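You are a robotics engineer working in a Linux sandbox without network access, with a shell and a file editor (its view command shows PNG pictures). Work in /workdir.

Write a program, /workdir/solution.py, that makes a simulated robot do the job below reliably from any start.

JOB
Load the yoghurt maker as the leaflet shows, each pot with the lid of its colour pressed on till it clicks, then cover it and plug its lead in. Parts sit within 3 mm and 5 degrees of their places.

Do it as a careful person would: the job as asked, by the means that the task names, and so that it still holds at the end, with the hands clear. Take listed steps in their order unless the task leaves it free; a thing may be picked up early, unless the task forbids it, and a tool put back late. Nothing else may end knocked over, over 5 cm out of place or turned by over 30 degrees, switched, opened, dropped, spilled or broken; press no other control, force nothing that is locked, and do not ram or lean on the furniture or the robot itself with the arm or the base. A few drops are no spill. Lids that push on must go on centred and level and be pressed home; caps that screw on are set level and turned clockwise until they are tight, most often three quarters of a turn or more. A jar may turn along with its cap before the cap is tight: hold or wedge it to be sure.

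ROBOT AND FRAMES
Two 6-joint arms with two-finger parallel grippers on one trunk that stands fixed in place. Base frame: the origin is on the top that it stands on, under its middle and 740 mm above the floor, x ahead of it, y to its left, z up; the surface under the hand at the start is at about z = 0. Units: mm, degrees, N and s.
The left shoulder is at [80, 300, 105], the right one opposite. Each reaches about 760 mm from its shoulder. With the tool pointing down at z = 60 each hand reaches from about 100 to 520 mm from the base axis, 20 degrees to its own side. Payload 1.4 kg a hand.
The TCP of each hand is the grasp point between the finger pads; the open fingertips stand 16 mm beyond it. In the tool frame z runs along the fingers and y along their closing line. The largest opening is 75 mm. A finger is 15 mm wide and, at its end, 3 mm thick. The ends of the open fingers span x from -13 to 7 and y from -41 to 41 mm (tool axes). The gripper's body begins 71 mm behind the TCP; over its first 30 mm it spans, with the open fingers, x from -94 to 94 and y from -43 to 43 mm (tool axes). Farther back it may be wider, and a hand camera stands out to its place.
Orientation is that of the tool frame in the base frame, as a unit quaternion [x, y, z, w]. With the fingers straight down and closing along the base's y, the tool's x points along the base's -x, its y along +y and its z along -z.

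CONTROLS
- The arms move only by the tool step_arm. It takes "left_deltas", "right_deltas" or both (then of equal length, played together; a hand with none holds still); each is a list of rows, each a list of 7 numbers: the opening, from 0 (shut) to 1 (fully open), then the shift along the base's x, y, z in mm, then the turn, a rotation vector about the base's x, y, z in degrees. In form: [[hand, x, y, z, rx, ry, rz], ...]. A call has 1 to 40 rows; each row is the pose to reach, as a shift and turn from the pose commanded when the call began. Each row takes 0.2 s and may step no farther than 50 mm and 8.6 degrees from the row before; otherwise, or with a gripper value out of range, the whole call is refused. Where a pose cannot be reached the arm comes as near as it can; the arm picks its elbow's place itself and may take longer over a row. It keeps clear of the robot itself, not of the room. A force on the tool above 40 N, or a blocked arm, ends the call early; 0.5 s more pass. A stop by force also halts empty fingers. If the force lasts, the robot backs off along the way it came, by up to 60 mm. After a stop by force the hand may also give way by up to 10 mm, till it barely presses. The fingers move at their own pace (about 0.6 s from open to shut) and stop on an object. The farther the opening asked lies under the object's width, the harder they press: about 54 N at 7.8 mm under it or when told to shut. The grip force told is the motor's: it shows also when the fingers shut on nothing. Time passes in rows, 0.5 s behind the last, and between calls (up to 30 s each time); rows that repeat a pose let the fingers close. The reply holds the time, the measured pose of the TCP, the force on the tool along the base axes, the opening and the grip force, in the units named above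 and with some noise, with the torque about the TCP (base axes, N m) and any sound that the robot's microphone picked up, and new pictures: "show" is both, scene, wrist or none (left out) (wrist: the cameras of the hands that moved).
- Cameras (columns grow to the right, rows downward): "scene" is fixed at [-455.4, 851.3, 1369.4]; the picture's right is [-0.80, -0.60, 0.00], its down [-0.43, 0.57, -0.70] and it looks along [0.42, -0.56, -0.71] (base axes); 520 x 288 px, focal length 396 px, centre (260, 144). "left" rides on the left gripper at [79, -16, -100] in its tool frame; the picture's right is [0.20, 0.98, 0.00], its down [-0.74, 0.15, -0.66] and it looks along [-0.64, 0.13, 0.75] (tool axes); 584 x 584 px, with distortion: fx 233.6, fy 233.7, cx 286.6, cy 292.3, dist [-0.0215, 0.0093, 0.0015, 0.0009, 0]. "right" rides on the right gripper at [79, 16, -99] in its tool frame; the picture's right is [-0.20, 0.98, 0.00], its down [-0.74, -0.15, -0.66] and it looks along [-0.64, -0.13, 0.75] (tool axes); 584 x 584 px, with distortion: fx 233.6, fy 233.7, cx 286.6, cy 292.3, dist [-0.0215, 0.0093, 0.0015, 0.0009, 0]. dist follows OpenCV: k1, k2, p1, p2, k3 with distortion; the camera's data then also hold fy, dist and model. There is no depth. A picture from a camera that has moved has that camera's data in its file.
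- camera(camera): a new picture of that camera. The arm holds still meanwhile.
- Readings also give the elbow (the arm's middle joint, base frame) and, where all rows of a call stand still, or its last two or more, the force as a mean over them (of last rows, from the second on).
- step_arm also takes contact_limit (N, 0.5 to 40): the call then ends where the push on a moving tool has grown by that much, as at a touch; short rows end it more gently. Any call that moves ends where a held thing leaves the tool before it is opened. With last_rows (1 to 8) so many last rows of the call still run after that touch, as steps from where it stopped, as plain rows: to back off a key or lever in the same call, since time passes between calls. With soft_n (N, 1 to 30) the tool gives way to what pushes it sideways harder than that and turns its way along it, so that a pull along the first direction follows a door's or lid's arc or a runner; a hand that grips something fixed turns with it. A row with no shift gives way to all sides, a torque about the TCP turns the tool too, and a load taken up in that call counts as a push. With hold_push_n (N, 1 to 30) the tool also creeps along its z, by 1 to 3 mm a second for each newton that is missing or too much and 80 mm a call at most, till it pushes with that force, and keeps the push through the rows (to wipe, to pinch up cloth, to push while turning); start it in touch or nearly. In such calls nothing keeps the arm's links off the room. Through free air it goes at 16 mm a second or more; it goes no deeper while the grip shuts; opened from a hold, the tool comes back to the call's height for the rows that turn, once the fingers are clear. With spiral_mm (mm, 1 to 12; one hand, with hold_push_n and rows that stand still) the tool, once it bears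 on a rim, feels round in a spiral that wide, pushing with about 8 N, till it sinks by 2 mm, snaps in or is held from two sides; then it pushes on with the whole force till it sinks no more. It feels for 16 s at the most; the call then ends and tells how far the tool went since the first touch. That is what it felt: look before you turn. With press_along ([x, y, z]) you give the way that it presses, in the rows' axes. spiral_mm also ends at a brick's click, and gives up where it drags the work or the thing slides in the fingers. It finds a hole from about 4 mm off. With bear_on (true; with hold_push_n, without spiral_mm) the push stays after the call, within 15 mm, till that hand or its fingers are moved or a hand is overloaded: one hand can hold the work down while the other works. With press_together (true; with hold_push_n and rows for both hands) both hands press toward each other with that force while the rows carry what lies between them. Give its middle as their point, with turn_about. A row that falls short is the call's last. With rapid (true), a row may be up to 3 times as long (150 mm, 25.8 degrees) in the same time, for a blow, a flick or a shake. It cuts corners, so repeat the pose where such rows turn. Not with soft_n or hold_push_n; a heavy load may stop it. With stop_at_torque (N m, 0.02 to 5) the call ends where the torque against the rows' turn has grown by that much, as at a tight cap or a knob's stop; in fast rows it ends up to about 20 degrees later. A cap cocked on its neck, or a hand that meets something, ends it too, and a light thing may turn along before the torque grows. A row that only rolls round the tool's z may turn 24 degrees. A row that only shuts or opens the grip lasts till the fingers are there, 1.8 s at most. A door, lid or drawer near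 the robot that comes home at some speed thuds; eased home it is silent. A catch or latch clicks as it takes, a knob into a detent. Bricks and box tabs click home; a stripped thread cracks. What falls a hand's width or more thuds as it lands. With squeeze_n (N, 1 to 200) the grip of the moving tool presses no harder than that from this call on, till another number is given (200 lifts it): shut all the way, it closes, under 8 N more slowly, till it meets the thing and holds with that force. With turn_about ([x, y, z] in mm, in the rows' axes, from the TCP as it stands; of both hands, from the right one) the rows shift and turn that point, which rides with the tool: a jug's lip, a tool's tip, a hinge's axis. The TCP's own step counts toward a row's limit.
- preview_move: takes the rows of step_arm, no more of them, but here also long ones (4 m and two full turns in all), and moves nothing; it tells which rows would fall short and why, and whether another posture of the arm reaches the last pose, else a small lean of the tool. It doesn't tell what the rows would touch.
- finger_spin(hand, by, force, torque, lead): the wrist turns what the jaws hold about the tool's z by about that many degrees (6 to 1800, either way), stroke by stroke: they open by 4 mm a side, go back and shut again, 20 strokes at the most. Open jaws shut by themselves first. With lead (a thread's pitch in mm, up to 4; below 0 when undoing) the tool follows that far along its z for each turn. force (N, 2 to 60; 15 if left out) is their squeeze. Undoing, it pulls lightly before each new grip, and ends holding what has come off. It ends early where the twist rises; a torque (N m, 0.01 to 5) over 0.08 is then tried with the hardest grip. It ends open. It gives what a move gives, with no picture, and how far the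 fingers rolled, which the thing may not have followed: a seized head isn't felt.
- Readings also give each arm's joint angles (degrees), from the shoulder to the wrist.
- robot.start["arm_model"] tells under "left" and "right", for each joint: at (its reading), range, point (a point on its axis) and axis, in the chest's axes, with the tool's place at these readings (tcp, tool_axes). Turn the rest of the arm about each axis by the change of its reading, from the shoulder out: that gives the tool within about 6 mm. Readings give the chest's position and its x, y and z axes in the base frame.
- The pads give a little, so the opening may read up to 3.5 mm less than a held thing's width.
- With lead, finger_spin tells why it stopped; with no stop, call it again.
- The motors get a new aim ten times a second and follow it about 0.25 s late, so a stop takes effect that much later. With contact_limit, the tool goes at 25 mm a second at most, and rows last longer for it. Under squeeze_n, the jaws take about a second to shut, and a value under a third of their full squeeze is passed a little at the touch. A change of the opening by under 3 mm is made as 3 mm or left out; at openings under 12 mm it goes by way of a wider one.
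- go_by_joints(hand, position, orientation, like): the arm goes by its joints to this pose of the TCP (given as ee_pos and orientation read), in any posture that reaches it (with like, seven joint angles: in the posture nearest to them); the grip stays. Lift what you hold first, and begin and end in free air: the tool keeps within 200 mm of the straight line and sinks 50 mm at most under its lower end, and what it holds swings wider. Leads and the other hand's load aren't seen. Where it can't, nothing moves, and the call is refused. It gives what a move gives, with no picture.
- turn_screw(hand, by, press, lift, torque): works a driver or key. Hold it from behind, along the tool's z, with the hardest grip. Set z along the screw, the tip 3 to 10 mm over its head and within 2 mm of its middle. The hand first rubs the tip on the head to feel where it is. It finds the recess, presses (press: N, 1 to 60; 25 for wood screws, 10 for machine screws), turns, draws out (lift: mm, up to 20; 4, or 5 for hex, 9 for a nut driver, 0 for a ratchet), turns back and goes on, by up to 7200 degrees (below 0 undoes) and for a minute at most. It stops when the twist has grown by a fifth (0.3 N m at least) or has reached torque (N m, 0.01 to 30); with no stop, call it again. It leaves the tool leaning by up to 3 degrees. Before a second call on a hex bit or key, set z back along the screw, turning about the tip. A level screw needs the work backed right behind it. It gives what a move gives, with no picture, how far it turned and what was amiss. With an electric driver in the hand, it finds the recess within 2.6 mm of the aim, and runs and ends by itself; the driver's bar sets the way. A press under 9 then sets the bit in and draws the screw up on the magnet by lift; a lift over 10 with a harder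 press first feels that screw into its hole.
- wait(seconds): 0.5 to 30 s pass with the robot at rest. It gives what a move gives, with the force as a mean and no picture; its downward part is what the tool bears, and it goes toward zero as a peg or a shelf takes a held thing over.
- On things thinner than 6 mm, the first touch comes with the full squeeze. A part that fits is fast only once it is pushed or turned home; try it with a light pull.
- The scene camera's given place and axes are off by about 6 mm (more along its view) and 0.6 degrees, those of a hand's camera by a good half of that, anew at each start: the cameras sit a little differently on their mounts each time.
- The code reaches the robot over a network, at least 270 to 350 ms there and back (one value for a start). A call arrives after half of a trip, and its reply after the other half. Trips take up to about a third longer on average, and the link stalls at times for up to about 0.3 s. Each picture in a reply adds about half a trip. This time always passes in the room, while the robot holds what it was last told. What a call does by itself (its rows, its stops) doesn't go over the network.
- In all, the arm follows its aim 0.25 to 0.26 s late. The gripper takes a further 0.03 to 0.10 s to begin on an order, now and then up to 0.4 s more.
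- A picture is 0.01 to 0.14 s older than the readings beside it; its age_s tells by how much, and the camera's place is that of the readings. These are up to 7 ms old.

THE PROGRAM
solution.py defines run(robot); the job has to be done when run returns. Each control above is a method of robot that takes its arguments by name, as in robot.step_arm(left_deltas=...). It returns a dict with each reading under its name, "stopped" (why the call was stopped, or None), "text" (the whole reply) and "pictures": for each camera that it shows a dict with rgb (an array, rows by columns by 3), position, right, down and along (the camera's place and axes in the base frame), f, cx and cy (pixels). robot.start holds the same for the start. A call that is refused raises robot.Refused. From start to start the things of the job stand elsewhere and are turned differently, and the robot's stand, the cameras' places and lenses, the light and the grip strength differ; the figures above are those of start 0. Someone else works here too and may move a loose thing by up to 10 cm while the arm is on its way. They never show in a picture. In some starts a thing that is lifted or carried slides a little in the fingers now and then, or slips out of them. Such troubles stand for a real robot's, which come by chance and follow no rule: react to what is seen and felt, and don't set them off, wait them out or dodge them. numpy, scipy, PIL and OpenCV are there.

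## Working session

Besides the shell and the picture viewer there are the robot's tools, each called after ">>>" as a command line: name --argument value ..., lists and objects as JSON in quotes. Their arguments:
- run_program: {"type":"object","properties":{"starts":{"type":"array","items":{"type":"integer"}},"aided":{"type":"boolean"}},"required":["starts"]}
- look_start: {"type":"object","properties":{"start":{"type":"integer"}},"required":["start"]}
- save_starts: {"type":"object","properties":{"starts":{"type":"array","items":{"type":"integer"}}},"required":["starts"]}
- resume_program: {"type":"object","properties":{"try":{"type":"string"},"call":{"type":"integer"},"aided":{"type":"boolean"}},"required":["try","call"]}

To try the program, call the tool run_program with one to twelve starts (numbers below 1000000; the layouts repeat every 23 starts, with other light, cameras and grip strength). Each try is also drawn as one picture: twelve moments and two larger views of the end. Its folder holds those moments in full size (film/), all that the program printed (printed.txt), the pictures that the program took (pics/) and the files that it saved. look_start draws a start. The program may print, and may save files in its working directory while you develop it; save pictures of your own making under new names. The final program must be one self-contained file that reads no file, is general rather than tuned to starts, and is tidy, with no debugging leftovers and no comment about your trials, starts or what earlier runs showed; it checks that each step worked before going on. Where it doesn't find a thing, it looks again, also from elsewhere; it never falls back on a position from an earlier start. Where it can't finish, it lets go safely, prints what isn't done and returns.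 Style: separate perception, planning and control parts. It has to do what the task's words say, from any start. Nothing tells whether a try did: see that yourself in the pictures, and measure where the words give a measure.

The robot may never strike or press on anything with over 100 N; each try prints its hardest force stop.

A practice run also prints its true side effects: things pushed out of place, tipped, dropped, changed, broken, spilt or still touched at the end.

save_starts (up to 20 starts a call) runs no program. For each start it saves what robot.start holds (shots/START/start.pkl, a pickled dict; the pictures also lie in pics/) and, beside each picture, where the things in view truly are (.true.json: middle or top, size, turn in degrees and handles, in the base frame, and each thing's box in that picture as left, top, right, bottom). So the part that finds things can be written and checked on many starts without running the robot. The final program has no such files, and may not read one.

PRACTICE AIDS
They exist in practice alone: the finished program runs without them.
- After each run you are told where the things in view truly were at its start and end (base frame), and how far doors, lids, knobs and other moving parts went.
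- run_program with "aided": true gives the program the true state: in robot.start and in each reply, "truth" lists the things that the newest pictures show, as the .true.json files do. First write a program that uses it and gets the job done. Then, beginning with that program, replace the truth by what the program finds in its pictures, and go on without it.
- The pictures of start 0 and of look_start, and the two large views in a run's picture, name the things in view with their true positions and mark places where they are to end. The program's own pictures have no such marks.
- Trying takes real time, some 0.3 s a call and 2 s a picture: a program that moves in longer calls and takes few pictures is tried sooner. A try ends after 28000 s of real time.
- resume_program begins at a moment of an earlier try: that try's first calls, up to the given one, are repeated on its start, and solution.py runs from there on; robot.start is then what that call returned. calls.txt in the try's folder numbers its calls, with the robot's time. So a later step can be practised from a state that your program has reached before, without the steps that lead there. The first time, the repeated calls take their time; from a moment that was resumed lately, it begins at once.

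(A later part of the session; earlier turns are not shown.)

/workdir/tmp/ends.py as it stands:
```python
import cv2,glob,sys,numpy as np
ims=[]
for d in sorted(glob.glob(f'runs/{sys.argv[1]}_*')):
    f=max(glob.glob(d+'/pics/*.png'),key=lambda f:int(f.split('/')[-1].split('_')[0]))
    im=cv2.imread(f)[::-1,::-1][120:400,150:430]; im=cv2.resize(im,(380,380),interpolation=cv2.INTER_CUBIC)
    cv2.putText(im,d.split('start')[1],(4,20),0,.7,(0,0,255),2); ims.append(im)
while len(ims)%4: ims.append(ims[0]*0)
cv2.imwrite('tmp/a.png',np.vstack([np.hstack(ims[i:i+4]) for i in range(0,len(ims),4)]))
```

>>> run_program --starts '[198,199,200,201,202,203,204,205,206,207]' --aided false

```text
start 198: the program ran to its end; ended at 1437 s after 778 calls; force stops 0; side effects: none; picture: runs/088_start198/film.png
truly, at the start (base frame, mm): yoghurt maker middle [396.0, 180.0, 26.0], turned -135.0 degrees; plain yoghurt pot middle [146.0, 33.0, 32.0], turned 18.0 degrees; damson yoghurt pot middle [274.0, 321.0, 32.0], turned -57.0 degrees; quince yoghurt pot middle [232.0, -117.0, 32.0], turned -51.0 degrees; damson yoghurt pot middle [349.0, -127.0, 32.0], turned 47.0 degrees; quince yoghurt pot middle [269.0, 56.0, 32.0], turned 51.0 degrees; damson yoghurt pot middle [148.0, 151.0, 32.0], turned -60.0 degrees; quince yoghurt pot middle [428.0, -35.0, 32.0], turned 15.0 degrees; clear cover middle [756.0, 323.0, 42.0], turned -118.0 degrees; white pot lid middle [628.0, 468.0, 8.0], turned -66.0 degrees; purple pot lid middle [676.0, 587.0, 8.0], turned 135.0 degrees; yellow pot lid middle [381.0, 400.0, 8.0], turned -35.0 degrees; purple pot lid middle [582.0, 642.0, 8.0], turned -78.0 degrees; yellow pot lid middle [99.0, -148.0, 8.0], turned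 -131.0 degrees; purple pot lid middle [351.0, 583.0, 8.0], turned 145.0 degrees; yellow pot lid middle [492.0, 522.0, 8.0], turned -113.0 degrees
truly, at the end (base frame, mm): yoghurt maker middle [394.0, 183.0, 26.0], turned -130.0 degrees; plain yoghurt pot middle [392.0, 175.0, 56.0], turned 68.0 degrees; damson yoghurt pot middle [366.0, 243.0, 56.0], turned -103.0 degrees; quince yoghurt pot middle [320.0, 188.0, 56.0], turned -22.0 degrees; damson yoghurt pot middle [463.0, 162.0, 56.0], turned 84.0 degrees; quince yoghurt pot middle [437.0, 231.0, 56.0], turned 60.0 degrees; damson yoghurt pot middle [347.0, 120.0, 56.0], turned -64.0 degrees; quince yoghurt pot middle [417.0, 108.0, 56.0], turned 15.0 degrees; clear cover middle [393.0, 175.0, 86.0], turned -140.0 degrees; white pot lid middle [392.0, 175.0, 84.0], turned -118.0 degrees; purple pot lid middle [463.0, 162.0, 84.0], turned 82.0 degrees; yellow pot lid middle [437.0, 231.0, 84.0], turned -92.0 degrees; purple pot lid middle [347.0, 120.0, 84.0], turned -141.0 degrees; yellow pot lid middle [417.0, 108.0, 84.0], turned -59.0 degrees; purple pot lid middle [366.0, 243.0, 84.0], turned 62.0 degrees; yellow pot lid middle [320.0, 188.0, 84.0], turned -178.0 degrees
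Setback: the left arm was stopped.
The maker is loaded, covered and plugged in.

start 199: the program ran to its end; ended at 2782 s after 863 calls; force stops 0; side effects: none; picture: runs/088_start199/film.png
truly, at the start (base frame, mm): yoghurt maker middle [352.0, -292.0, 26.0], turned -90.0 degrees; plain yoghurt pot middle [536.0, -409.0, 32.0], turned 123.0 degrees; damson yoghurt pot middle [360.0, -554.0, 32.0], turned -113.0 degrees; quince yoghurt pot middle [459.0, -586.0, 32.0], turned -12.0 degrees; damson yoghurt pot middle [407.0, -703.0, 32.0], turned 42.0 degrees; quince yoghurt pot middle [171.0, -498.0, 32.0], turned 54.0 degrees; damson yoghurt pot middle [251.0, -767.0, 32.0], turned 162.0 degrees; quince yoghurt pot middle [543.0, -516.0, 32.0], turned -117.0 degrees; clear cover middle [521.0, 58.0, 42.0], turned -101.0 degrees; white pot lid middle [165.0, -154.0, 8.0], turned -150.0 degrees; purple pot lid middle [225.0, 130.0, 8.0], turned -27.0 degrees; yellow pot lid middle [162.0, -271.0, 8.0], turned -134.0 degrees; purple pot lid middle [258.0, -30.0, 8.0], turned 155.0 degrees; yellow pot lid middle [438.0, -474.0, 8.0], turned -94.0 degrees; purple pot lid middle [341.0, -12.0, 8.0], turned -88.0 degrees; yellow pot lid middle [338.0, 104.0, 8.0], turned 24.0 degrees
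truly, at the end (base frame, mm): yoghurt maker middle [353.0, -293.0, 26.0], turned -90.0 degrees; plain yoghurt pot middle [354.0, -301.0, 56.0], turned 136.0 degrees; damson yoghurt pot middle [417.0, -265.0, 56.0], turned -76.0 degrees; quince yoghurt pot middle [292.0, -336.0, 56.0], turned 31.0 degrees; damson yoghurt pot middle [354.0, -372.0, 56.0], turned 92.0 degrees; quince yoghurt pot middle [354.0, -229.0, 56.0], turned 115.0 degrees; damson yoghurt pot middle [292.0, -264.0, 56.0], turned -122.0 degrees; quince yoghurt pot middle [416.0, -336.0, 56.0], turned -99.0 degrees; clear cover middle [356.0, -300.0, 86.0], turned -138.0 degrees; white pot lid middle [354.0, -301.0, 84.0], turned -174.0 degrees; purple pot lid middle [292.0, -264.0, 84.0], turned -88.0 degrees; yellow pot lid middle [416.0, -336.0, 84.0], turned -133.0 degrees; purple pot lid middle [417.0, -265.0, 84.0], turned 106.0 degrees; yellow pot lid middle [354.0, -229.0, 84.0], turned -86.0 degrees; purple pot lid middle [354.0, -372.0, 84.0], turned -177.0 degrees; yellow pot lid middle [292.0, -336.0, 84.0], turned -25.0 degrees
Setback: the lid could not be fetched.
Setback: the lid could not be fetched.
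Setback: the left arm was stopped.
The maker is loaded, covered and plugged in.

start 200: the program ran to its end; ended at 1166 s after 641 calls; force stops 0; side effects: none; picture: runs/088_start200/film.png
truly, at the start (base frame, mm): yoghurt maker middle [352.0, -292.0, 26.0], turned -90.0 degrees; plain yoghurt pot middle [127.0, -432.0, 32.0], turned 57.0 degrees; damson yoghurt pot middle [165.0, -727.0, 32.0], turned 35.0 degrees; quince yoghurt pot middle [524.0, -377.0, 32.0], turned -88.0 degrees; damson yoghurt pot middle [408.0, -709.0, 32.0], turned -37.0 degrees; quince yoghurt pot middle [427.0, -464.0, 32.0], turned -94.0 degrees; quince yoghurt pot middle [321.0, -490.0, 32.0], turned 25.0 degrees; clear cover middle [529.0, 72.0, 42.0], turned -72.0 degrees; white pot lid middle [322.0, 55.0, 8.0], turned -75.0 degrees; purple pot lid middle [165.0, 184.0, 8.0], turned -89.0 degrees; yellow pot lid middle [308.0, -47.0, 8.0], turned -101.0 degrees; purple pot lid middle [173.0, -145.0, 8.0], turned 130.0 degrees; yellow pot lid middle [511.0, -599.0, 8.0], turned -22.0 degrees; purple pot lid middle [134.0, -39.0, 8.0], turned -150.0 degrees; yellow pot lid middle [265.0, 156.0, 8.0], turned 179.0 degrees; lead plug middle [277.0, -120.0, 8.0], turned 90.0 degrees
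truly, at the end (base frame, mm): yoghurt maker middle [353.0, -293.0, 26.0], turned -90.0 degrees; damson yoghurt pot middle [292.0, -264.0, 56.0], turned 125.0 degrees; quince yoghurt pot middle [292.0, -337.0, 56.0], turned -63.0 degrees; damson yoghurt pot middle [354.0, -372.0, 56.0], turned -170.0 degrees; quince yoghurt pot middle [355.0, -229.0, 56.0], turned 61.0 degrees; clear cover middle [357.0, -300.0, 86.0], turned -111.0 degrees; white pot lid middle [354.0, -300.0, 84.0], turned -128.0 degrees; purple pot lid middle [418.0, -265.0, 84.0], turned -162.0 degrees; yellow pot lid middle [355.0, -229.0, 84.0], turned -148.0 degrees; purple pot lid middle [354.0, -372.0, 84.0], turned 47.0 degrees; yellow pot lid middle [417.0, -336.0, 84.0], turned 6.0 degrees; purple pot lid middle [292.0, -264.0, 84.0], turned 130.0 degrees; yellow pot lid middle [292.0, -337.0, 84.0], turned 119.0 degrees; lead plug middle [355.0, -152.0, 23.0], turned -180.0 degrees
The maker is loaded, covered and plugged in.

start 201: the program ran to its end; ended at 1159 s after 610 calls; force stops 0; side effects: none; picture: runs/088_start201/film.png
truly, at the start (base frame, mm): yoghurt maker middle [352.0, -292.0, 26.0], turned -90.0 degrees; plain yoghurt pot middle [175.0, -343.0, 32.0], turned 142.0 degrees; damson yoghurt pot middle [399.0, -625.0, 32.0], turned -134.0 degrees; quince yoghurt pot middle [49.0, -482.0, 32.0], turned 24.0 degrees; damson yoghurt pot middle [523.0, -258.0, 32.0], turned 0.0 degrees; quince yoghurt pot middle [215.0, -534.0, 32.0], turned 1.0 degrees; damson yoghurt pot middle [282.0, -623.0, 32.0], turned -82.0 degrees; quince yoghurt pot middle [425.0, -480.0, 32.0], turned 83.0 degrees; clear cover middle [537.0, 31.0, 42.0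], turned -94.0 degrees; white pot lid middle [356.0, 66.0, 8.0], turned 174.0 degrees; purple pot lid middle [182.0, 149.0, 8.0], turned -63.0 degrees; yellow pot lid middle [314.0, -27.0, 8.0], turned -98.0 degrees; purple pot lid middle [155.0, 54.0, 8.0], turned 59.0 degrees; yellow pot lid middle [388.0, -749.0, 8.0], turned -168.0 degrees; purple pot lid middle [173.0, -118.0, 8.0], turned 113.0 degrees; yellow pot lid middle [262.0, 240.0, 8.0], turned -87.0 degrees
truly, at the end (base frame, mm): yoghurt maker middle [353.0, -293.0, 26.0], turned -90.0 degrees; damson yoghurt pot middle [354.0, -372.0, 56.0], turned -135.0 degrees; quince yoghurt pot middle [418.0, -336.0, 56.0], turned 129.0 degrees; quince yoghurt pot middle [292.0, -336.0, 56.0], turned 64.0 degrees; clear cover middle [356.0, -300.0, 86.0], turned -130.0 degrees; white pot lid middle [354.0, -301.0, 84.0], turned 122.0 degrees; purple pot lid middle [417.0, -264.0, 84.0], turned -133.0 degrees; yellow pot lid middle [355.0, -229.0, 84.0], turned -147.0 degrees; yellow pot lid middle [292.0, -336.0, 84.0], turned -108.0 degrees; purple pot lid middle [354.0, -372.0, 84.0], turned 8.0 degrees; yellow pot lid middle [418.0, -336.0, 84.0], turned -164.0 degrees
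The maker is loaded, covered and plugged in.

start 202: the program ran to its end; ended at 1139 s after 614 calls; force stops 0; side effects: none; picture: runs/088_start202/film.png
truly, at the start (base frame, mm): yoghurt maker middle [352.0, -242.0, 26.0], turned -90.0 degrees; plain yoghurt pot middle [180.0, -417.0, 32.0], turned 25.0 degrees; damson yoghurt pot middle [176.0, -227.0, 32.0], turned -155.0 degrees; quince yoghurt pot middle [484.0, -478.0, 32.0], turned -117.0 degrees; damson yoghurt pot middle [333.0, -537.0, 32.0], turned 132.0 degrees; quince yoghurt pot middle [447.0, -573.0, 32.0], turned 124.0 degrees; damson yoghurt pot middle [547.0, -580.0, 32.0], turned 116.0 degrees; quince yoghurt pot middle [279.0, -443.0, 32.0], turned 132.0 degrees; clear cover middle [517.0, 82.0, 42.0], turned -89.0 degrees; white pot lid middle [290.0, 49.0, 8.0], turned -128.0 degrees; purple pot lid middle [97.0, 125.0, 8.0], turned -94.0 degrees; yellow pot lid middle [196.0, 126.0, 8.0], turned -168.0 degrees; purple pot lid middle [130.0, -2.0, 8.0], turned -59.0 degrees; yellow pot lid middle [294.0, -674.0, 8.0], turned -15.0 degrees; purple pot lid middle [530.0, -227.0, 8.0], turned -5.0 degrees; yellow pot lid middle [327.0, 172.0, 8.0], turned 41.0 degrees
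truly, at the end (base frame, mm): yoghurt maker middle [353.0, -243.0, 26.0], turned -90.0 degrees; plain yoghurt pot middle [355.0, -251.0, 56.0], turned 111.0 degrees; damson yoghurt pot middle [354.0, -323.0, 56.0], turned -157.0 degrees; quince yoghurt pot middle [293.0, -287.0, 56.0], turned -90.0 degrees; damson yoghurt pot middle [292.0, -215.0, 56.0], turned 178.0 degrees; quince yoghurt pot middle [418.0, -287.0, 56.0], turned 161.0 degrees; damson yoghurt pot middle [417.0, -215.0, 56.0], turned 163.0 degrees; quince yoghurt pot middle [355.0, -179.0, 56.0], turned 160.0 degrees; clear cover middle [356.0, -250.0, 86.0], turned -121.0 degrees; white pot lid middle [355.0, -251.0, 84.0], turned -175.0 degrees; purple pot lid middle [354.0, -323.0, 84.0], turned 161.0 degrees; yellow pot lid middle [355.0, -179.0, 84.0], turned 128.0 degrees; purple pot lid middle [292.0, -215.0, 84.0], turned -146.0 degrees; yellow pot lid middle [293.0, -287.0, 84.0], turned 47.0 degrees; purple pot lid middle [417.0, -215.0, 84.0], turned 61.0 degrees; yellow pot lid middle [418.0, -287.0, 84.0], turned -17.0 degrees
The maker is loaded, covered and plugged in.

start 203: the program ran to its end; ended at 1145 s after 633 calls; force stops 0; side effects: none; picture: runs/088_start203/film.png
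truly, at the start (base frame, mm): yoghurt maker middle [352.0, -292.0, 26.0], turned -90.0 degrees; plain yoghurt pot middle [115.0, -639.0, 32.0], turned 82.0 degrees; quince yoghurt pot middle [540.0, -297.0, 32.0], turned 13.0 degrees; damson yoghurt pot middle [377.0, -535.0, 32.0], turned 34.0 degrees; quince yoghurt pot middle [212.0, -465.0, 32.0], turned -74.0 degrees; damson yoghurt pot middle [347.0, -651.0, 32.0], turned -56.0 degrees; quince yoghurt pot middle [460.0, -673.0, 32.0], turned 53.0 degrees; clear cover middle [513.0, 34.0, 42.0], turned -86.0 degrees; white pot lid middle [328.0, 58.0, 8.0], turned -88.0 degrees; purple pot lid middle [152.0, -221.0, 8.0], turned 34.0 degrees; yellow pot lid middle [344.0, -54.0, 8.0], turned 70.0 degrees; purple pot lid middle [163.0, 27.0, 8.0], turned 91.0 degrees; yellow pot lid middle [487.0, -567.0, 8.0], turned 35.0 degrees; purple pot lid middle [234.0, 187.0, 8.0], turned 73.0 degrees; yellow pot lid middle [335.0, 226.0, 8.0], turned -52.0 degrees; lead plug middle [277.0, -120.0, 8.0], turned 90.0 degrees
truly, at the end (base frame, mm): yoghurt maker middle [353.0, -293.0, 26.0], turned -90.0 degrees; plain yoghurt pot middle [354.0, -300.0, 56.0], turned 163.0 degrees; damson yoghurt pot middle [416.0, -264.0, 56.0], turned 54.0 degrees; quince yoghurt pot middle [292.0, -336.0, 56.0], turned 19.0 degrees; damson yoghurt pot middle [292.0, -264.0, 56.0], turned 79.0 degrees; quince yoghurt pot middle [355.0, -229.0, 56.0], turned -29.0 degrees; damson yoghurt pot middle [355.0, -371.0, 56.0], turned -64.0 degrees; quince yoghurt pot middle [418.0, -336.0, 56.0], turned 90.0 degrees; clear cover middle [356.0, -299.0, 86.0], turned -123.0 degrees; white pot lid middle [354.0, -300.0, 84.0], turned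 -142.0 degrees; purple pot lid middle [416.0, -264.0, 84.0], turned 36.0 degrees; yellow pot lid middle [355.0, -229.0, 84.0], turned 28.0 degrees; purple pot lid middle [292.0, -264.0, 84.0], turned 27.0 degrees; yellow pot lid middle [292.0, -336.0, 84.0], turned 73.0 degrees; purple pot lid middle [355.0, -371.0, 84.0], turned 4.0 degrees; yellow pot lid middle [418.0, -336.0, 84.0], turned -120.0 degrees
The maker is loaded, covered and plugged in.

start 204: the program ran to its end; ended at 1186 s after 662 calls; force stops 0; side effects: none; picture: runs/088_start204/film.png
truly, at the start (base frame, mm): yoghurt maker middle [352.0, -242.0, 26.0], turned -90.0 degrees; plain yoghurt pot middle [527.0, -242.0, 32.0], turned 90.0 degrees; damson yoghurt pot middle [305.0, -453.0, 32.0], turned -131.0 degrees; quince yoghurt pot middle [504.0, -412.0, 32.0], turned 99.0 degrees; damson yoghurt pot middle [526.0, -564.0, 32.0], turned 165.0 degrees; quince yoghurt pot middle [129.0, -422.0, 32.0], turned 177.0 degrees; damson yoghurt pot middle [332.0, -601.0, 32.0], turned 86.0 degrees; quince yoghurt pot middle [420.0, -467.0, 32.0], turned 126.0 degrees; clear cover middle [501.0, 59.0, 42.0], turned -89.0 degrees; white pot lid middle [164.0, -116.0, 8.0], turned 55.0 degrees; purple pot lid middle [268.0, 239.0, 8.0], turned 48.0 degrees; yellow pot lid middle [211.0, 14.0, 8.0], turned -95.0 degrees; purple pot lid middle [317.0, 153.0, 8.0], turned 177.0 degrees; yellow pot lid middle [179.0, -557.0, 8.0], turned 131.0 degrees; purple pot lid middle [327.0, 52.0, 8.0], turned -62.0 degrees; yellow pot lid middle [443.0, 273.0, 8.0], turned 57.0 degrees
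truly, at the end (base frame, mm): yoghurt maker middle [353.0, -243.0, 26.0], turned -90.0 degrees; plain yoghurt pot middle [354.0, -251.0, 56.0], turned 92.0 degrees; damson yoghurt pot middle [355.0, -322.0, 56.0], turned -103.0 degrees; quince yoghurt pot middle [292.0, -286.0, 56.0], turned 116.0 degrees; damson yoghurt pot middle [418.0, -214.0, 56.0], turned -156.0 degrees; quince yoghurt pot middle [417.0, -286.0, 56.0], turned -168.0 degrees; damson yoghurt pot middle [292.0, -215.0, 56.0], turned 137.0 degrees; quince yoghurt pot middle [355.0, -179.0, 56.0], turned 158.0 degrees; clear cover middle [356.0, -250.0, 86.0], turned -119.0 degrees; white pot lid middle [354.0, -251.0, 84.0], turned 5.0 degrees; purple pot lid middle [418.0, -214.0, 84.0], turned -23.0 degrees; yellow pot lid middle [355.0, -179.0, 84.0], turned -151.0 degrees; purple pot lid middle [355.0, -322.0, 84.0], turned 113.0 degrees; yellow pot lid middle [292.0, -286.0, 84.0], turned -162.0 degrees; purple pot lid middle [292.0, -215.0, 84.0], turned -110.0 degrees; yellow pot lid middle [417.0, -286.0, 84.0], turned -69.0 degrees
The maker is loaded, covered and plugged in.

start 205: the program ran to its end; ended at 1393 s after 791 calls; force stops 0; side effects: none; picture: runs/088_start205/film.png
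truly, at the start (base frame, mm): yoghurt maker middle [467.0, 180.0, 26.0], turned -135.0 degrees; plain yoghurt pot middle [53.0, 83.0, 32.0], turned -61.0 degrees; damson yoghurt pot middle [271.0, -87.0, 32.0], turned -143.0 degrees; quince yoghurt pot middle [285.0, 92.0, 32.0], turned -144.0 degrees; damson yoghurt pot middle [433.0, -77.0, 32.0], turned 6.0 degrees; quince yoghurt pot middle [236.0, 235.0, 32.0], turned -4.0 degrees; damson yoghurt pot middle [358.0, -12.0, 32.0], turned -144.0 degrees; quince yoghurt pot middle [169.0, -11.0, 32.0], turned -74.0 degrees; clear cover middle [813.0, 287.0, 42.0], turned -133.0 degrees; white pot lid middle [593.0, 423.0, 8.0], turned -141.0 degrees; purple pot lid middle [698.0, 405.0, 8.0], turned -66.0 degrees; yellow pot lid middle [504.0, 452.0, 8.0], turned 144.0 degrees; purple pot lid middle [370.0, 408.0, 8.0], turned 143.0 degrees; yellow pot lid middle [142.0, -139.0, 8.0], turned -126.0 degrees; purple pot lid middle [426.0, 554.0, 8.0], turned -51.0 degrees; yellow pot lid middle [756.0, 509.0, 8.0], turned -95.0 degrees
truly, at the end (base frame, mm): yoghurt maker middle [469.0, 166.0, 26.0], turned -107.0 degrees; plain yoghurt pot middle [470.0, 158.0, 56.0], turned 43.0 degrees; damson yoghurt pot middle [419.0, 210.0, 56.0], turned -95.0 degrees; quince yoghurt pot middle [399.0, 142.0, 56.0], turned -111.0 degrees; damson yoghurt pot middle [538.0, 175.0, 56.0], turned 39.0 degrees; quince yoghurt pot middle [519.0, 106.0, 56.0], turned -37.0 degrees; damson yoghurt pot middle [448.0, 90.0, 56.0], turned -111.0 degrees; quince yoghurt pot middle [489.0, 226.0, 56.0], turned -28.0 degrees; clear cover middle [470.0, 158.0, 86.0], turned -152.0 degrees; white pot lid middle [470.0, 158.0, 84.0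], turned -174.0 degrees; purple pot lid middle [538.0, 175.0, 84.0], turned -154.0 degrees; yellow pot lid middle [399.0, 142.0, 84.0], turned 100.0 degrees; purple pot lid middle [419.0, 210.0, 84.0], turned 110.0 degrees; yellow pot lid middle [489.0, 226.0, 84.0], turned -56.0 degrees; purple pot lid middle [448.0, 90.0, 84.0], turned -99.0 degrees; yellow pot lid middle [519.0, 106.0, 84.0], turned -75.0 degrees
The maker is loaded, covered and plugged in.

start 206: the program ran to its end; ended at 1545 s after 830 calls; force stops 0; side effects: none; picture: runs/088_start206/film.png
truly, at the start (base frame, mm): yoghurt maker middle [396.0, 110.0, 26.0], turned -135.0 degrees; plain yoghurt pot middle [99.0, 116.0, 32.0], turned -107.0 degrees; damson yoghurt pot middle [125.0, 3.0, 32.0], turned 4.0 degrees; quince yoghurt pot middle [550.0, -5.0, 32.0], turned 27.0 degrees; damson yoghurt pot middle [314.0, -100.0, 32.0], turned 68.0 degrees; quince yoghurt pot middle [210.0, -165.0, 32.0], turned -110.0 degrees; damson yoghurt pot middle [37.0, -121.0, 32.0], turned 5.0 degrees; quince yoghurt pot middle [447.0, -88.0, 32.0], turned 33.0 degrees; clear cover middle [773.0, 248.0, 42.0], turned -135.0 degrees; white pot lid middle [751.0, 480.0, 8.0], turned -71.0 degrees; purple pot lid middle [645.0, 513.0, 8.0], turned -16.0 degrees; yellow pot lid middle [432.0, 377.0, 8.0], turned -48.0 degrees; purple pot lid middle [212.0, 208.0, 8.0], turned 0.0 degrees; yellow pot lid middle [195.0, 51.0, 8.0], turned -46.0 degrees; purple pot lid middle [574.0, 319.0, 8.0], turned -130.0 degrees; yellow pot lid middle [524.0, 493.0, 8.0], turned -155.0 degrees
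truly, at the end (base frame, mm): yoghurt maker middle [395.0, 98.0, 26.0], turned -127.0 degrees; damson yoghurt pot middle [364.0, 157.0, 56.0], turned 41.0 degrees; damson yoghurt pot middle [349.0, 33.0, 56.0], turned 83.0 degrees; quince yoghurt pot middle [435.0, 148.0, 56.0], turned -79.0 degrees; damson yoghurt pot middle [465.0, 80.0, 56.0], turned 160.0 degrees; quince yoghurt pot middle [321.0, 99.0, 56.0], turned 25.0 degrees; clear cover middle [393.0, 91.0, 86.0], turned -166.0 degrees; white pot lid middle [394.0, 90.0, 84.0], turned -121.0 degrees; purple pot lid middle [465.0, 80.0, 84.0], turned -63.0 degrees; yellow pot lid middle [435.0, 148.0, 84.0], turned -97.0 degrees; purple pot lid middle [364.0, 157.0, 84.0], turned -39.0 degrees; yellow pot lid middle [321.0, 99.0, 84.0], turned -21.0 degrees; purple pot lid middle [349.0, 33.0, 84.0], turned -175.0 degrees; yellow pot lid middle [420.0, 24.0, 84.0], turned 145.0 degrees; lead plug middle [482.0, 208.0, 23.0], turned 143.0 degrees; succulent middle [194.0, -506.0, 53.0], turned 3.0 degrees
Setback: the white lid is no longer where it was.
The maker is loaded, covered and plugged in.

start 207: the program ran to its end; ended at 1373 s after 722 calls; force stops 0; side effects: none; picture: runs/088_start207/film.png
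truly, at the start (base frame, mm): yoghurt maker middle [265.0, -302.0, 26.0], turned -8.0 degrees; plain yoghurt pot middle [523.0, -390.0, 32.0], turned -179.0 degrees; damson yoghurt pot middle [516.0, -531.0, 32.0], turned 77.0 degrees; quince yoghurt pot middle [536.0, -301.0, 32.0], turned -174.0 degrees; damson yoghurt pot middle [256.0, -509.0, 32.0], turned -35.0 degrees; quince yoghurt pot middle [398.0, -483.0, 32.0], turned -178.0 degrees; damson yoghurt pot middle [325.0, -618.0, 32.0], turned -151.0 degrees; quince yoghurt pot middle [450.0, -658.0, 32.0], turned 9.0 degrees; clear cover middle [532.0, 22.0, 42.0], turned -87.0 degrees; white pot lid middle [115.0, -119.0, 8.0], turned 88.0 degrees; purple pot lid middle [136.0, 213.0, 8.0], turned 157.0 degrees; yellow pot lid middle [340.0, -21.0, 8.0], turned 10.0 degrees; purple pot lid middle [272.0, 75.0, 8.0], turned 78.0 degrees; yellow pot lid middle [157.0, -634.0, 8.0], turned 173.0 degrees; purple pot lid middle [459.0, -210.0, 8.0], turned -87.0 degrees; yellow pot lid middle [350.0, 219.0, 8.0], turned -57.0 degrees
truly, at the end (base frame, mm): yoghurt maker middle [293.0, -295.0, 26.0], turned -97.0 degrees; plain yoghurt pot middle [294.0, -303.0, 56.0], turned -168.0 degrees; damson yoghurt pot middle [360.0, -275.0, 56.0], turned 108.0 degrees; quince yoghurt pot middle [228.0, -329.0, 56.0], turned -124.0 degrees; damson yoghurt pot middle [237.0, -259.0, 56.0], turned 10.0 degrees; quince yoghurt pot middle [304.0, -232.0, 56.0], turned -149.0 degrees; damson yoghurt pot middle [284.0, -374.0, 56.0], turned -165.0 degrees; quince yoghurt pot middle [353.0, -346.0, 56.0], turned 42.0 degrees; clear cover middle [296.0, -302.0, 86.0], turned -123.0 degrees; white pot lid middle [294.0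, -303.0, 84.0], turned 28.0 degrees; purple pot lid middle [360.0, -275.0, 84.0], turned 28.0 degrees; yellow pot lid middle [228.0, -329.0, 84.0], turned -45.0 degrees; purple pot lid middle [237.0, -259.0, 84.0], turned 15.0 degrees; yellow pot lid middle [304.0, -232.0, 84.0], turned -112.0 degrees; purple pot lid middle [284.0, -374.0, 84.0], turned -150.0 degrees; yellow pot lid middle [353.0, -346.0, 84.0], turned -127.0 degrees
The maker is loaded, covered and plugged in.
```

```bash
cd /workdir; cmp solution.py tmp/final_087.py && echo same; ./py tmp/ends.py 088; awk '{t=$2; if (t-p>25) print prev" -> "$0; p=t; prev=$0}' runs/088_start199/calls.txt | head -12; awk '{print $4}' runs/088_start199/calls.txt | sort | uniq -c; grep -n preview runs/088_start199/calls.txt | awk '{printf "%s:%s ", $1,$2}' | cut -c1-1500
```

```text
same
24 62.8 s step_arm -> 25 99.0 s step_arm
    168 preview_move
    695 step_arm
29:29:111.5 74:74:187.8 115:115:259.9 151:151:319.1 187:187:378.6 223:223:441.6 265:265:510.5 300:300:573.5 334:334:638.3 370:370:702.7 408:408:777.6 442:442:839.0 474:474:901.4 510:510:981.5 511:511:989.0 512:512:996.7 513:513:1004.4 514:514:1011.8 515:515:1019.9 516:516:1027.5 517:517:1035.3 520:520:1053.9 521:521:1061.4 522:522:1069.1 523:523:1076.7 524:524:1084.7 525:525:1093.1 526:526:1101.1 527:527:1109.6 530:530:1128.8 531:531:1137.0 532:532:1145.5 533:533:1153.8 534:534:1161.7 535:535:1169.7 536:536:1177.6 537:537:1186.2 540:540:1205.7 541:541:1213.9 542:542:1222.0 543:543:1229.7 544:544:1237.5 545:545:1245.1 546:546:1253.0 547:547:1260.9 550:550:1280.0 551:551:1288.2 552:552:1296.1 553:553:1304.1 554:554:1312.6 555:555:1320.7 556:556:1328.8 557:557:1337.2 560:560:1356.9 561:561:1365.0 562:562:1373.3 563:563:1381.3 564:564:1389.4 565:565:1397.8 566:566:1405.8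 567:567:1414.0 570:570:1434.4 571:571:1443.0 572:572:1451.4 573:573:1459.7 574:574:1467.6 575:575:1475.7 576:576:1483.8 577:577:1492.2 580:580:1511.2 581:581:1519.0 582:582:1527.0 583:583:1535.4 584:584:1543.8 585:585:1551.9 586:586:1559.8 587:587:1568.6 590:590:1589.2 591:591:1597.7 592:592:1606.1 593:593:1614.4 594:594:1622.4 595:595:1630.3 596:596:1637.7 597:597:1645.8 600:600:1664.5 601:601:1672.2 602:602:1679.6 603:603:1687.5 604:604:1695.2 605:605:1702.6 606:606:1710.3 607:607:1717.8 612:612:1739.1 613:613:1746.7 614:614:1754.5 615:615:1762.4 616:616:1770.3 617:617:1778.2 618:618:1785.6 619:619:1793.2 622:6
```

View /workdir/tmp/a.png

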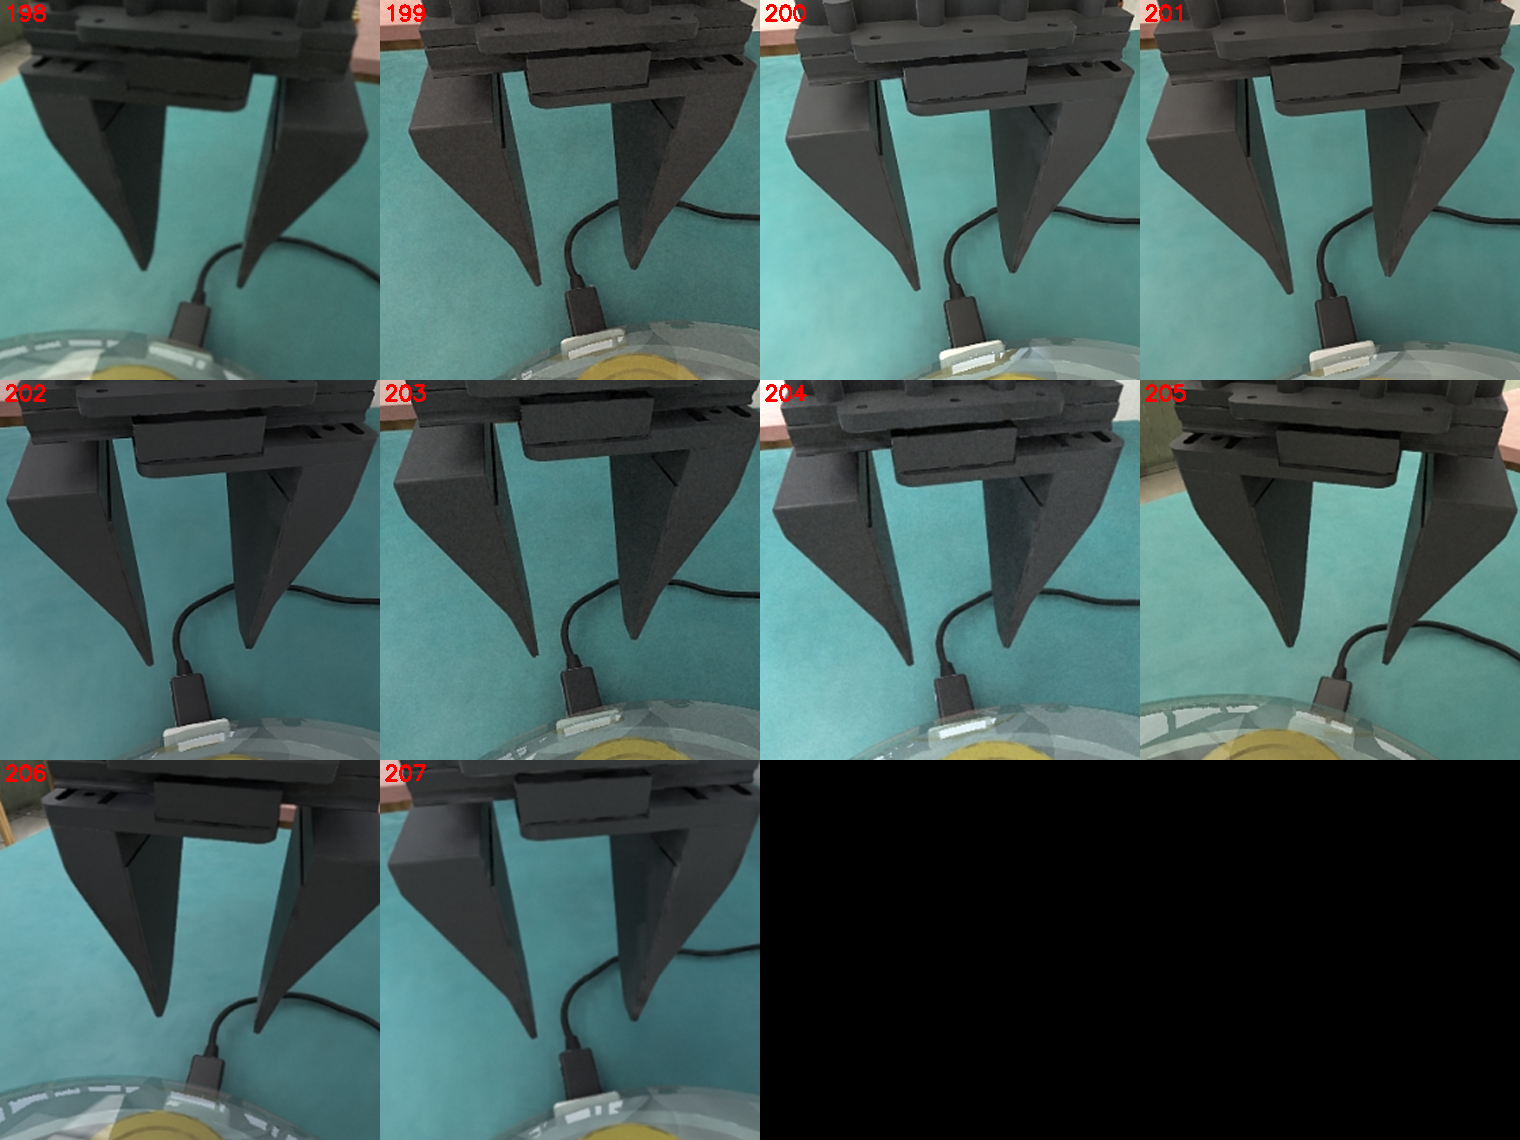

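View /workdir/runs/088_start199/film.png

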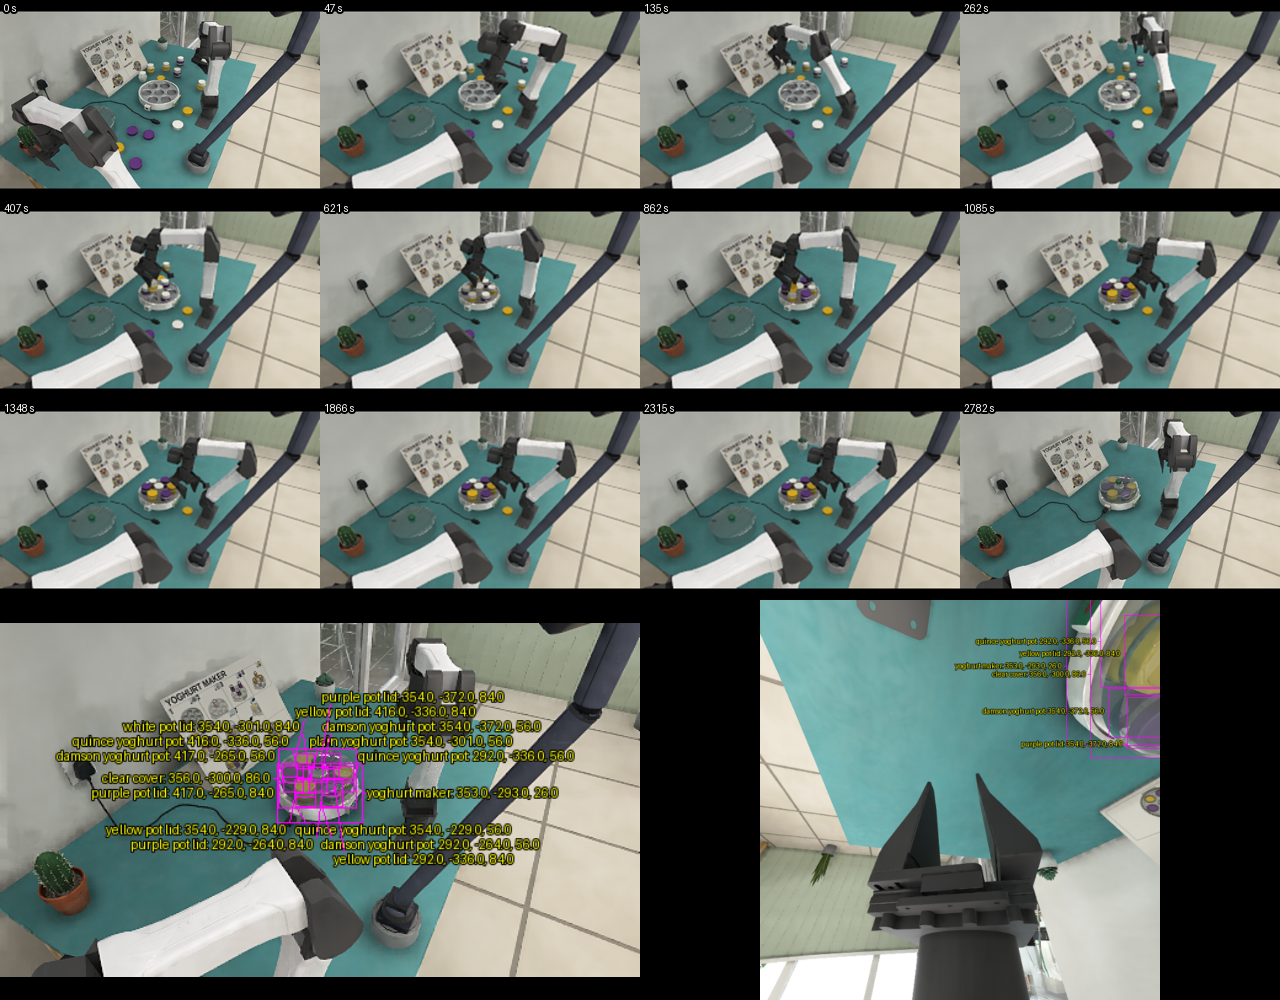

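```bash
cd /workdir && cmp solution.py tmp/final_087.py && echo same && wc -l solution.py && python3 -m py_compile solution.py && echo compiles && grep -nE "open\(|pickle|truth|\.json|imwrite|\.save\(|np\.load" solution.py | head; ls -d */ | head -20; ls tries 2>/dev/null | tail -15
```

```text
same
2502 solution.py
compiles
1423:        def is_open(one, other, wanted, slack):
1431:            if all(is_open(*leg, *demands) for leg in legs):
__pycache__/
exp/
pics/
runs/
shots/
src/
start0/
tmp/
```

```bash
cd /workdir && python3 tmp/lint.py; grep -niE "#.*(trial|start [0-9]|earlier run|debug|todo|practice)" solution.py | head; grep -n "print(" solution.py; ls runs | tail -12; for d in $(ls -d runs/088*); do echo "== $d"; find $d -name printed.txt -exec tail -n 4 {} \; ; done; cmp solution.py tmp/final_087.py && echo same
```

```text
2480:            print(f"Setback: {trouble}.")
2491:                print(f"Could not {description}: {trouble}.")
2492:                print("Not done: " + "; ".join(step[0] for step in steps[index:]) + ".")
2496:            print("The maker is loaded, covered and plugged in.")
086_start182
087_start182
088_start198
088_start199
088_start200
088_start201
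088_start202
088_start203
088_start204
088_start205
088_start206
088_start207
== runs/088_start198
Setback: the left arm was stopped.
The maker is loaded, covered and plugged in.
== runs/088_start199
Setback: the lid could not be fetched.
Setback: the lid could not be fetched.
Setback: the left arm was stopped.
The maker is loaded, covered and plugged in.
== runs/088_start200
The maker is loaded, covered and plugged in.
== runs/088_start201
The maker is loaded, covered and plugged in.
== runs/088_start202
The maker is loaded, covered and plugged in.
== runs/088_start203
The maker is loaded, covered and plugged in.
== runs/088_start204
The maker is loaded, covered and plugged in.
== runs/088_start205
The maker is loaded, covered and plugged in.
== runs/088_start206
Setback: the white lid is no longer where it was.
The maker is loaded, covered and plugged in.
== runs/088_start207
The maker is loaded, covered and plugged in.
same
```

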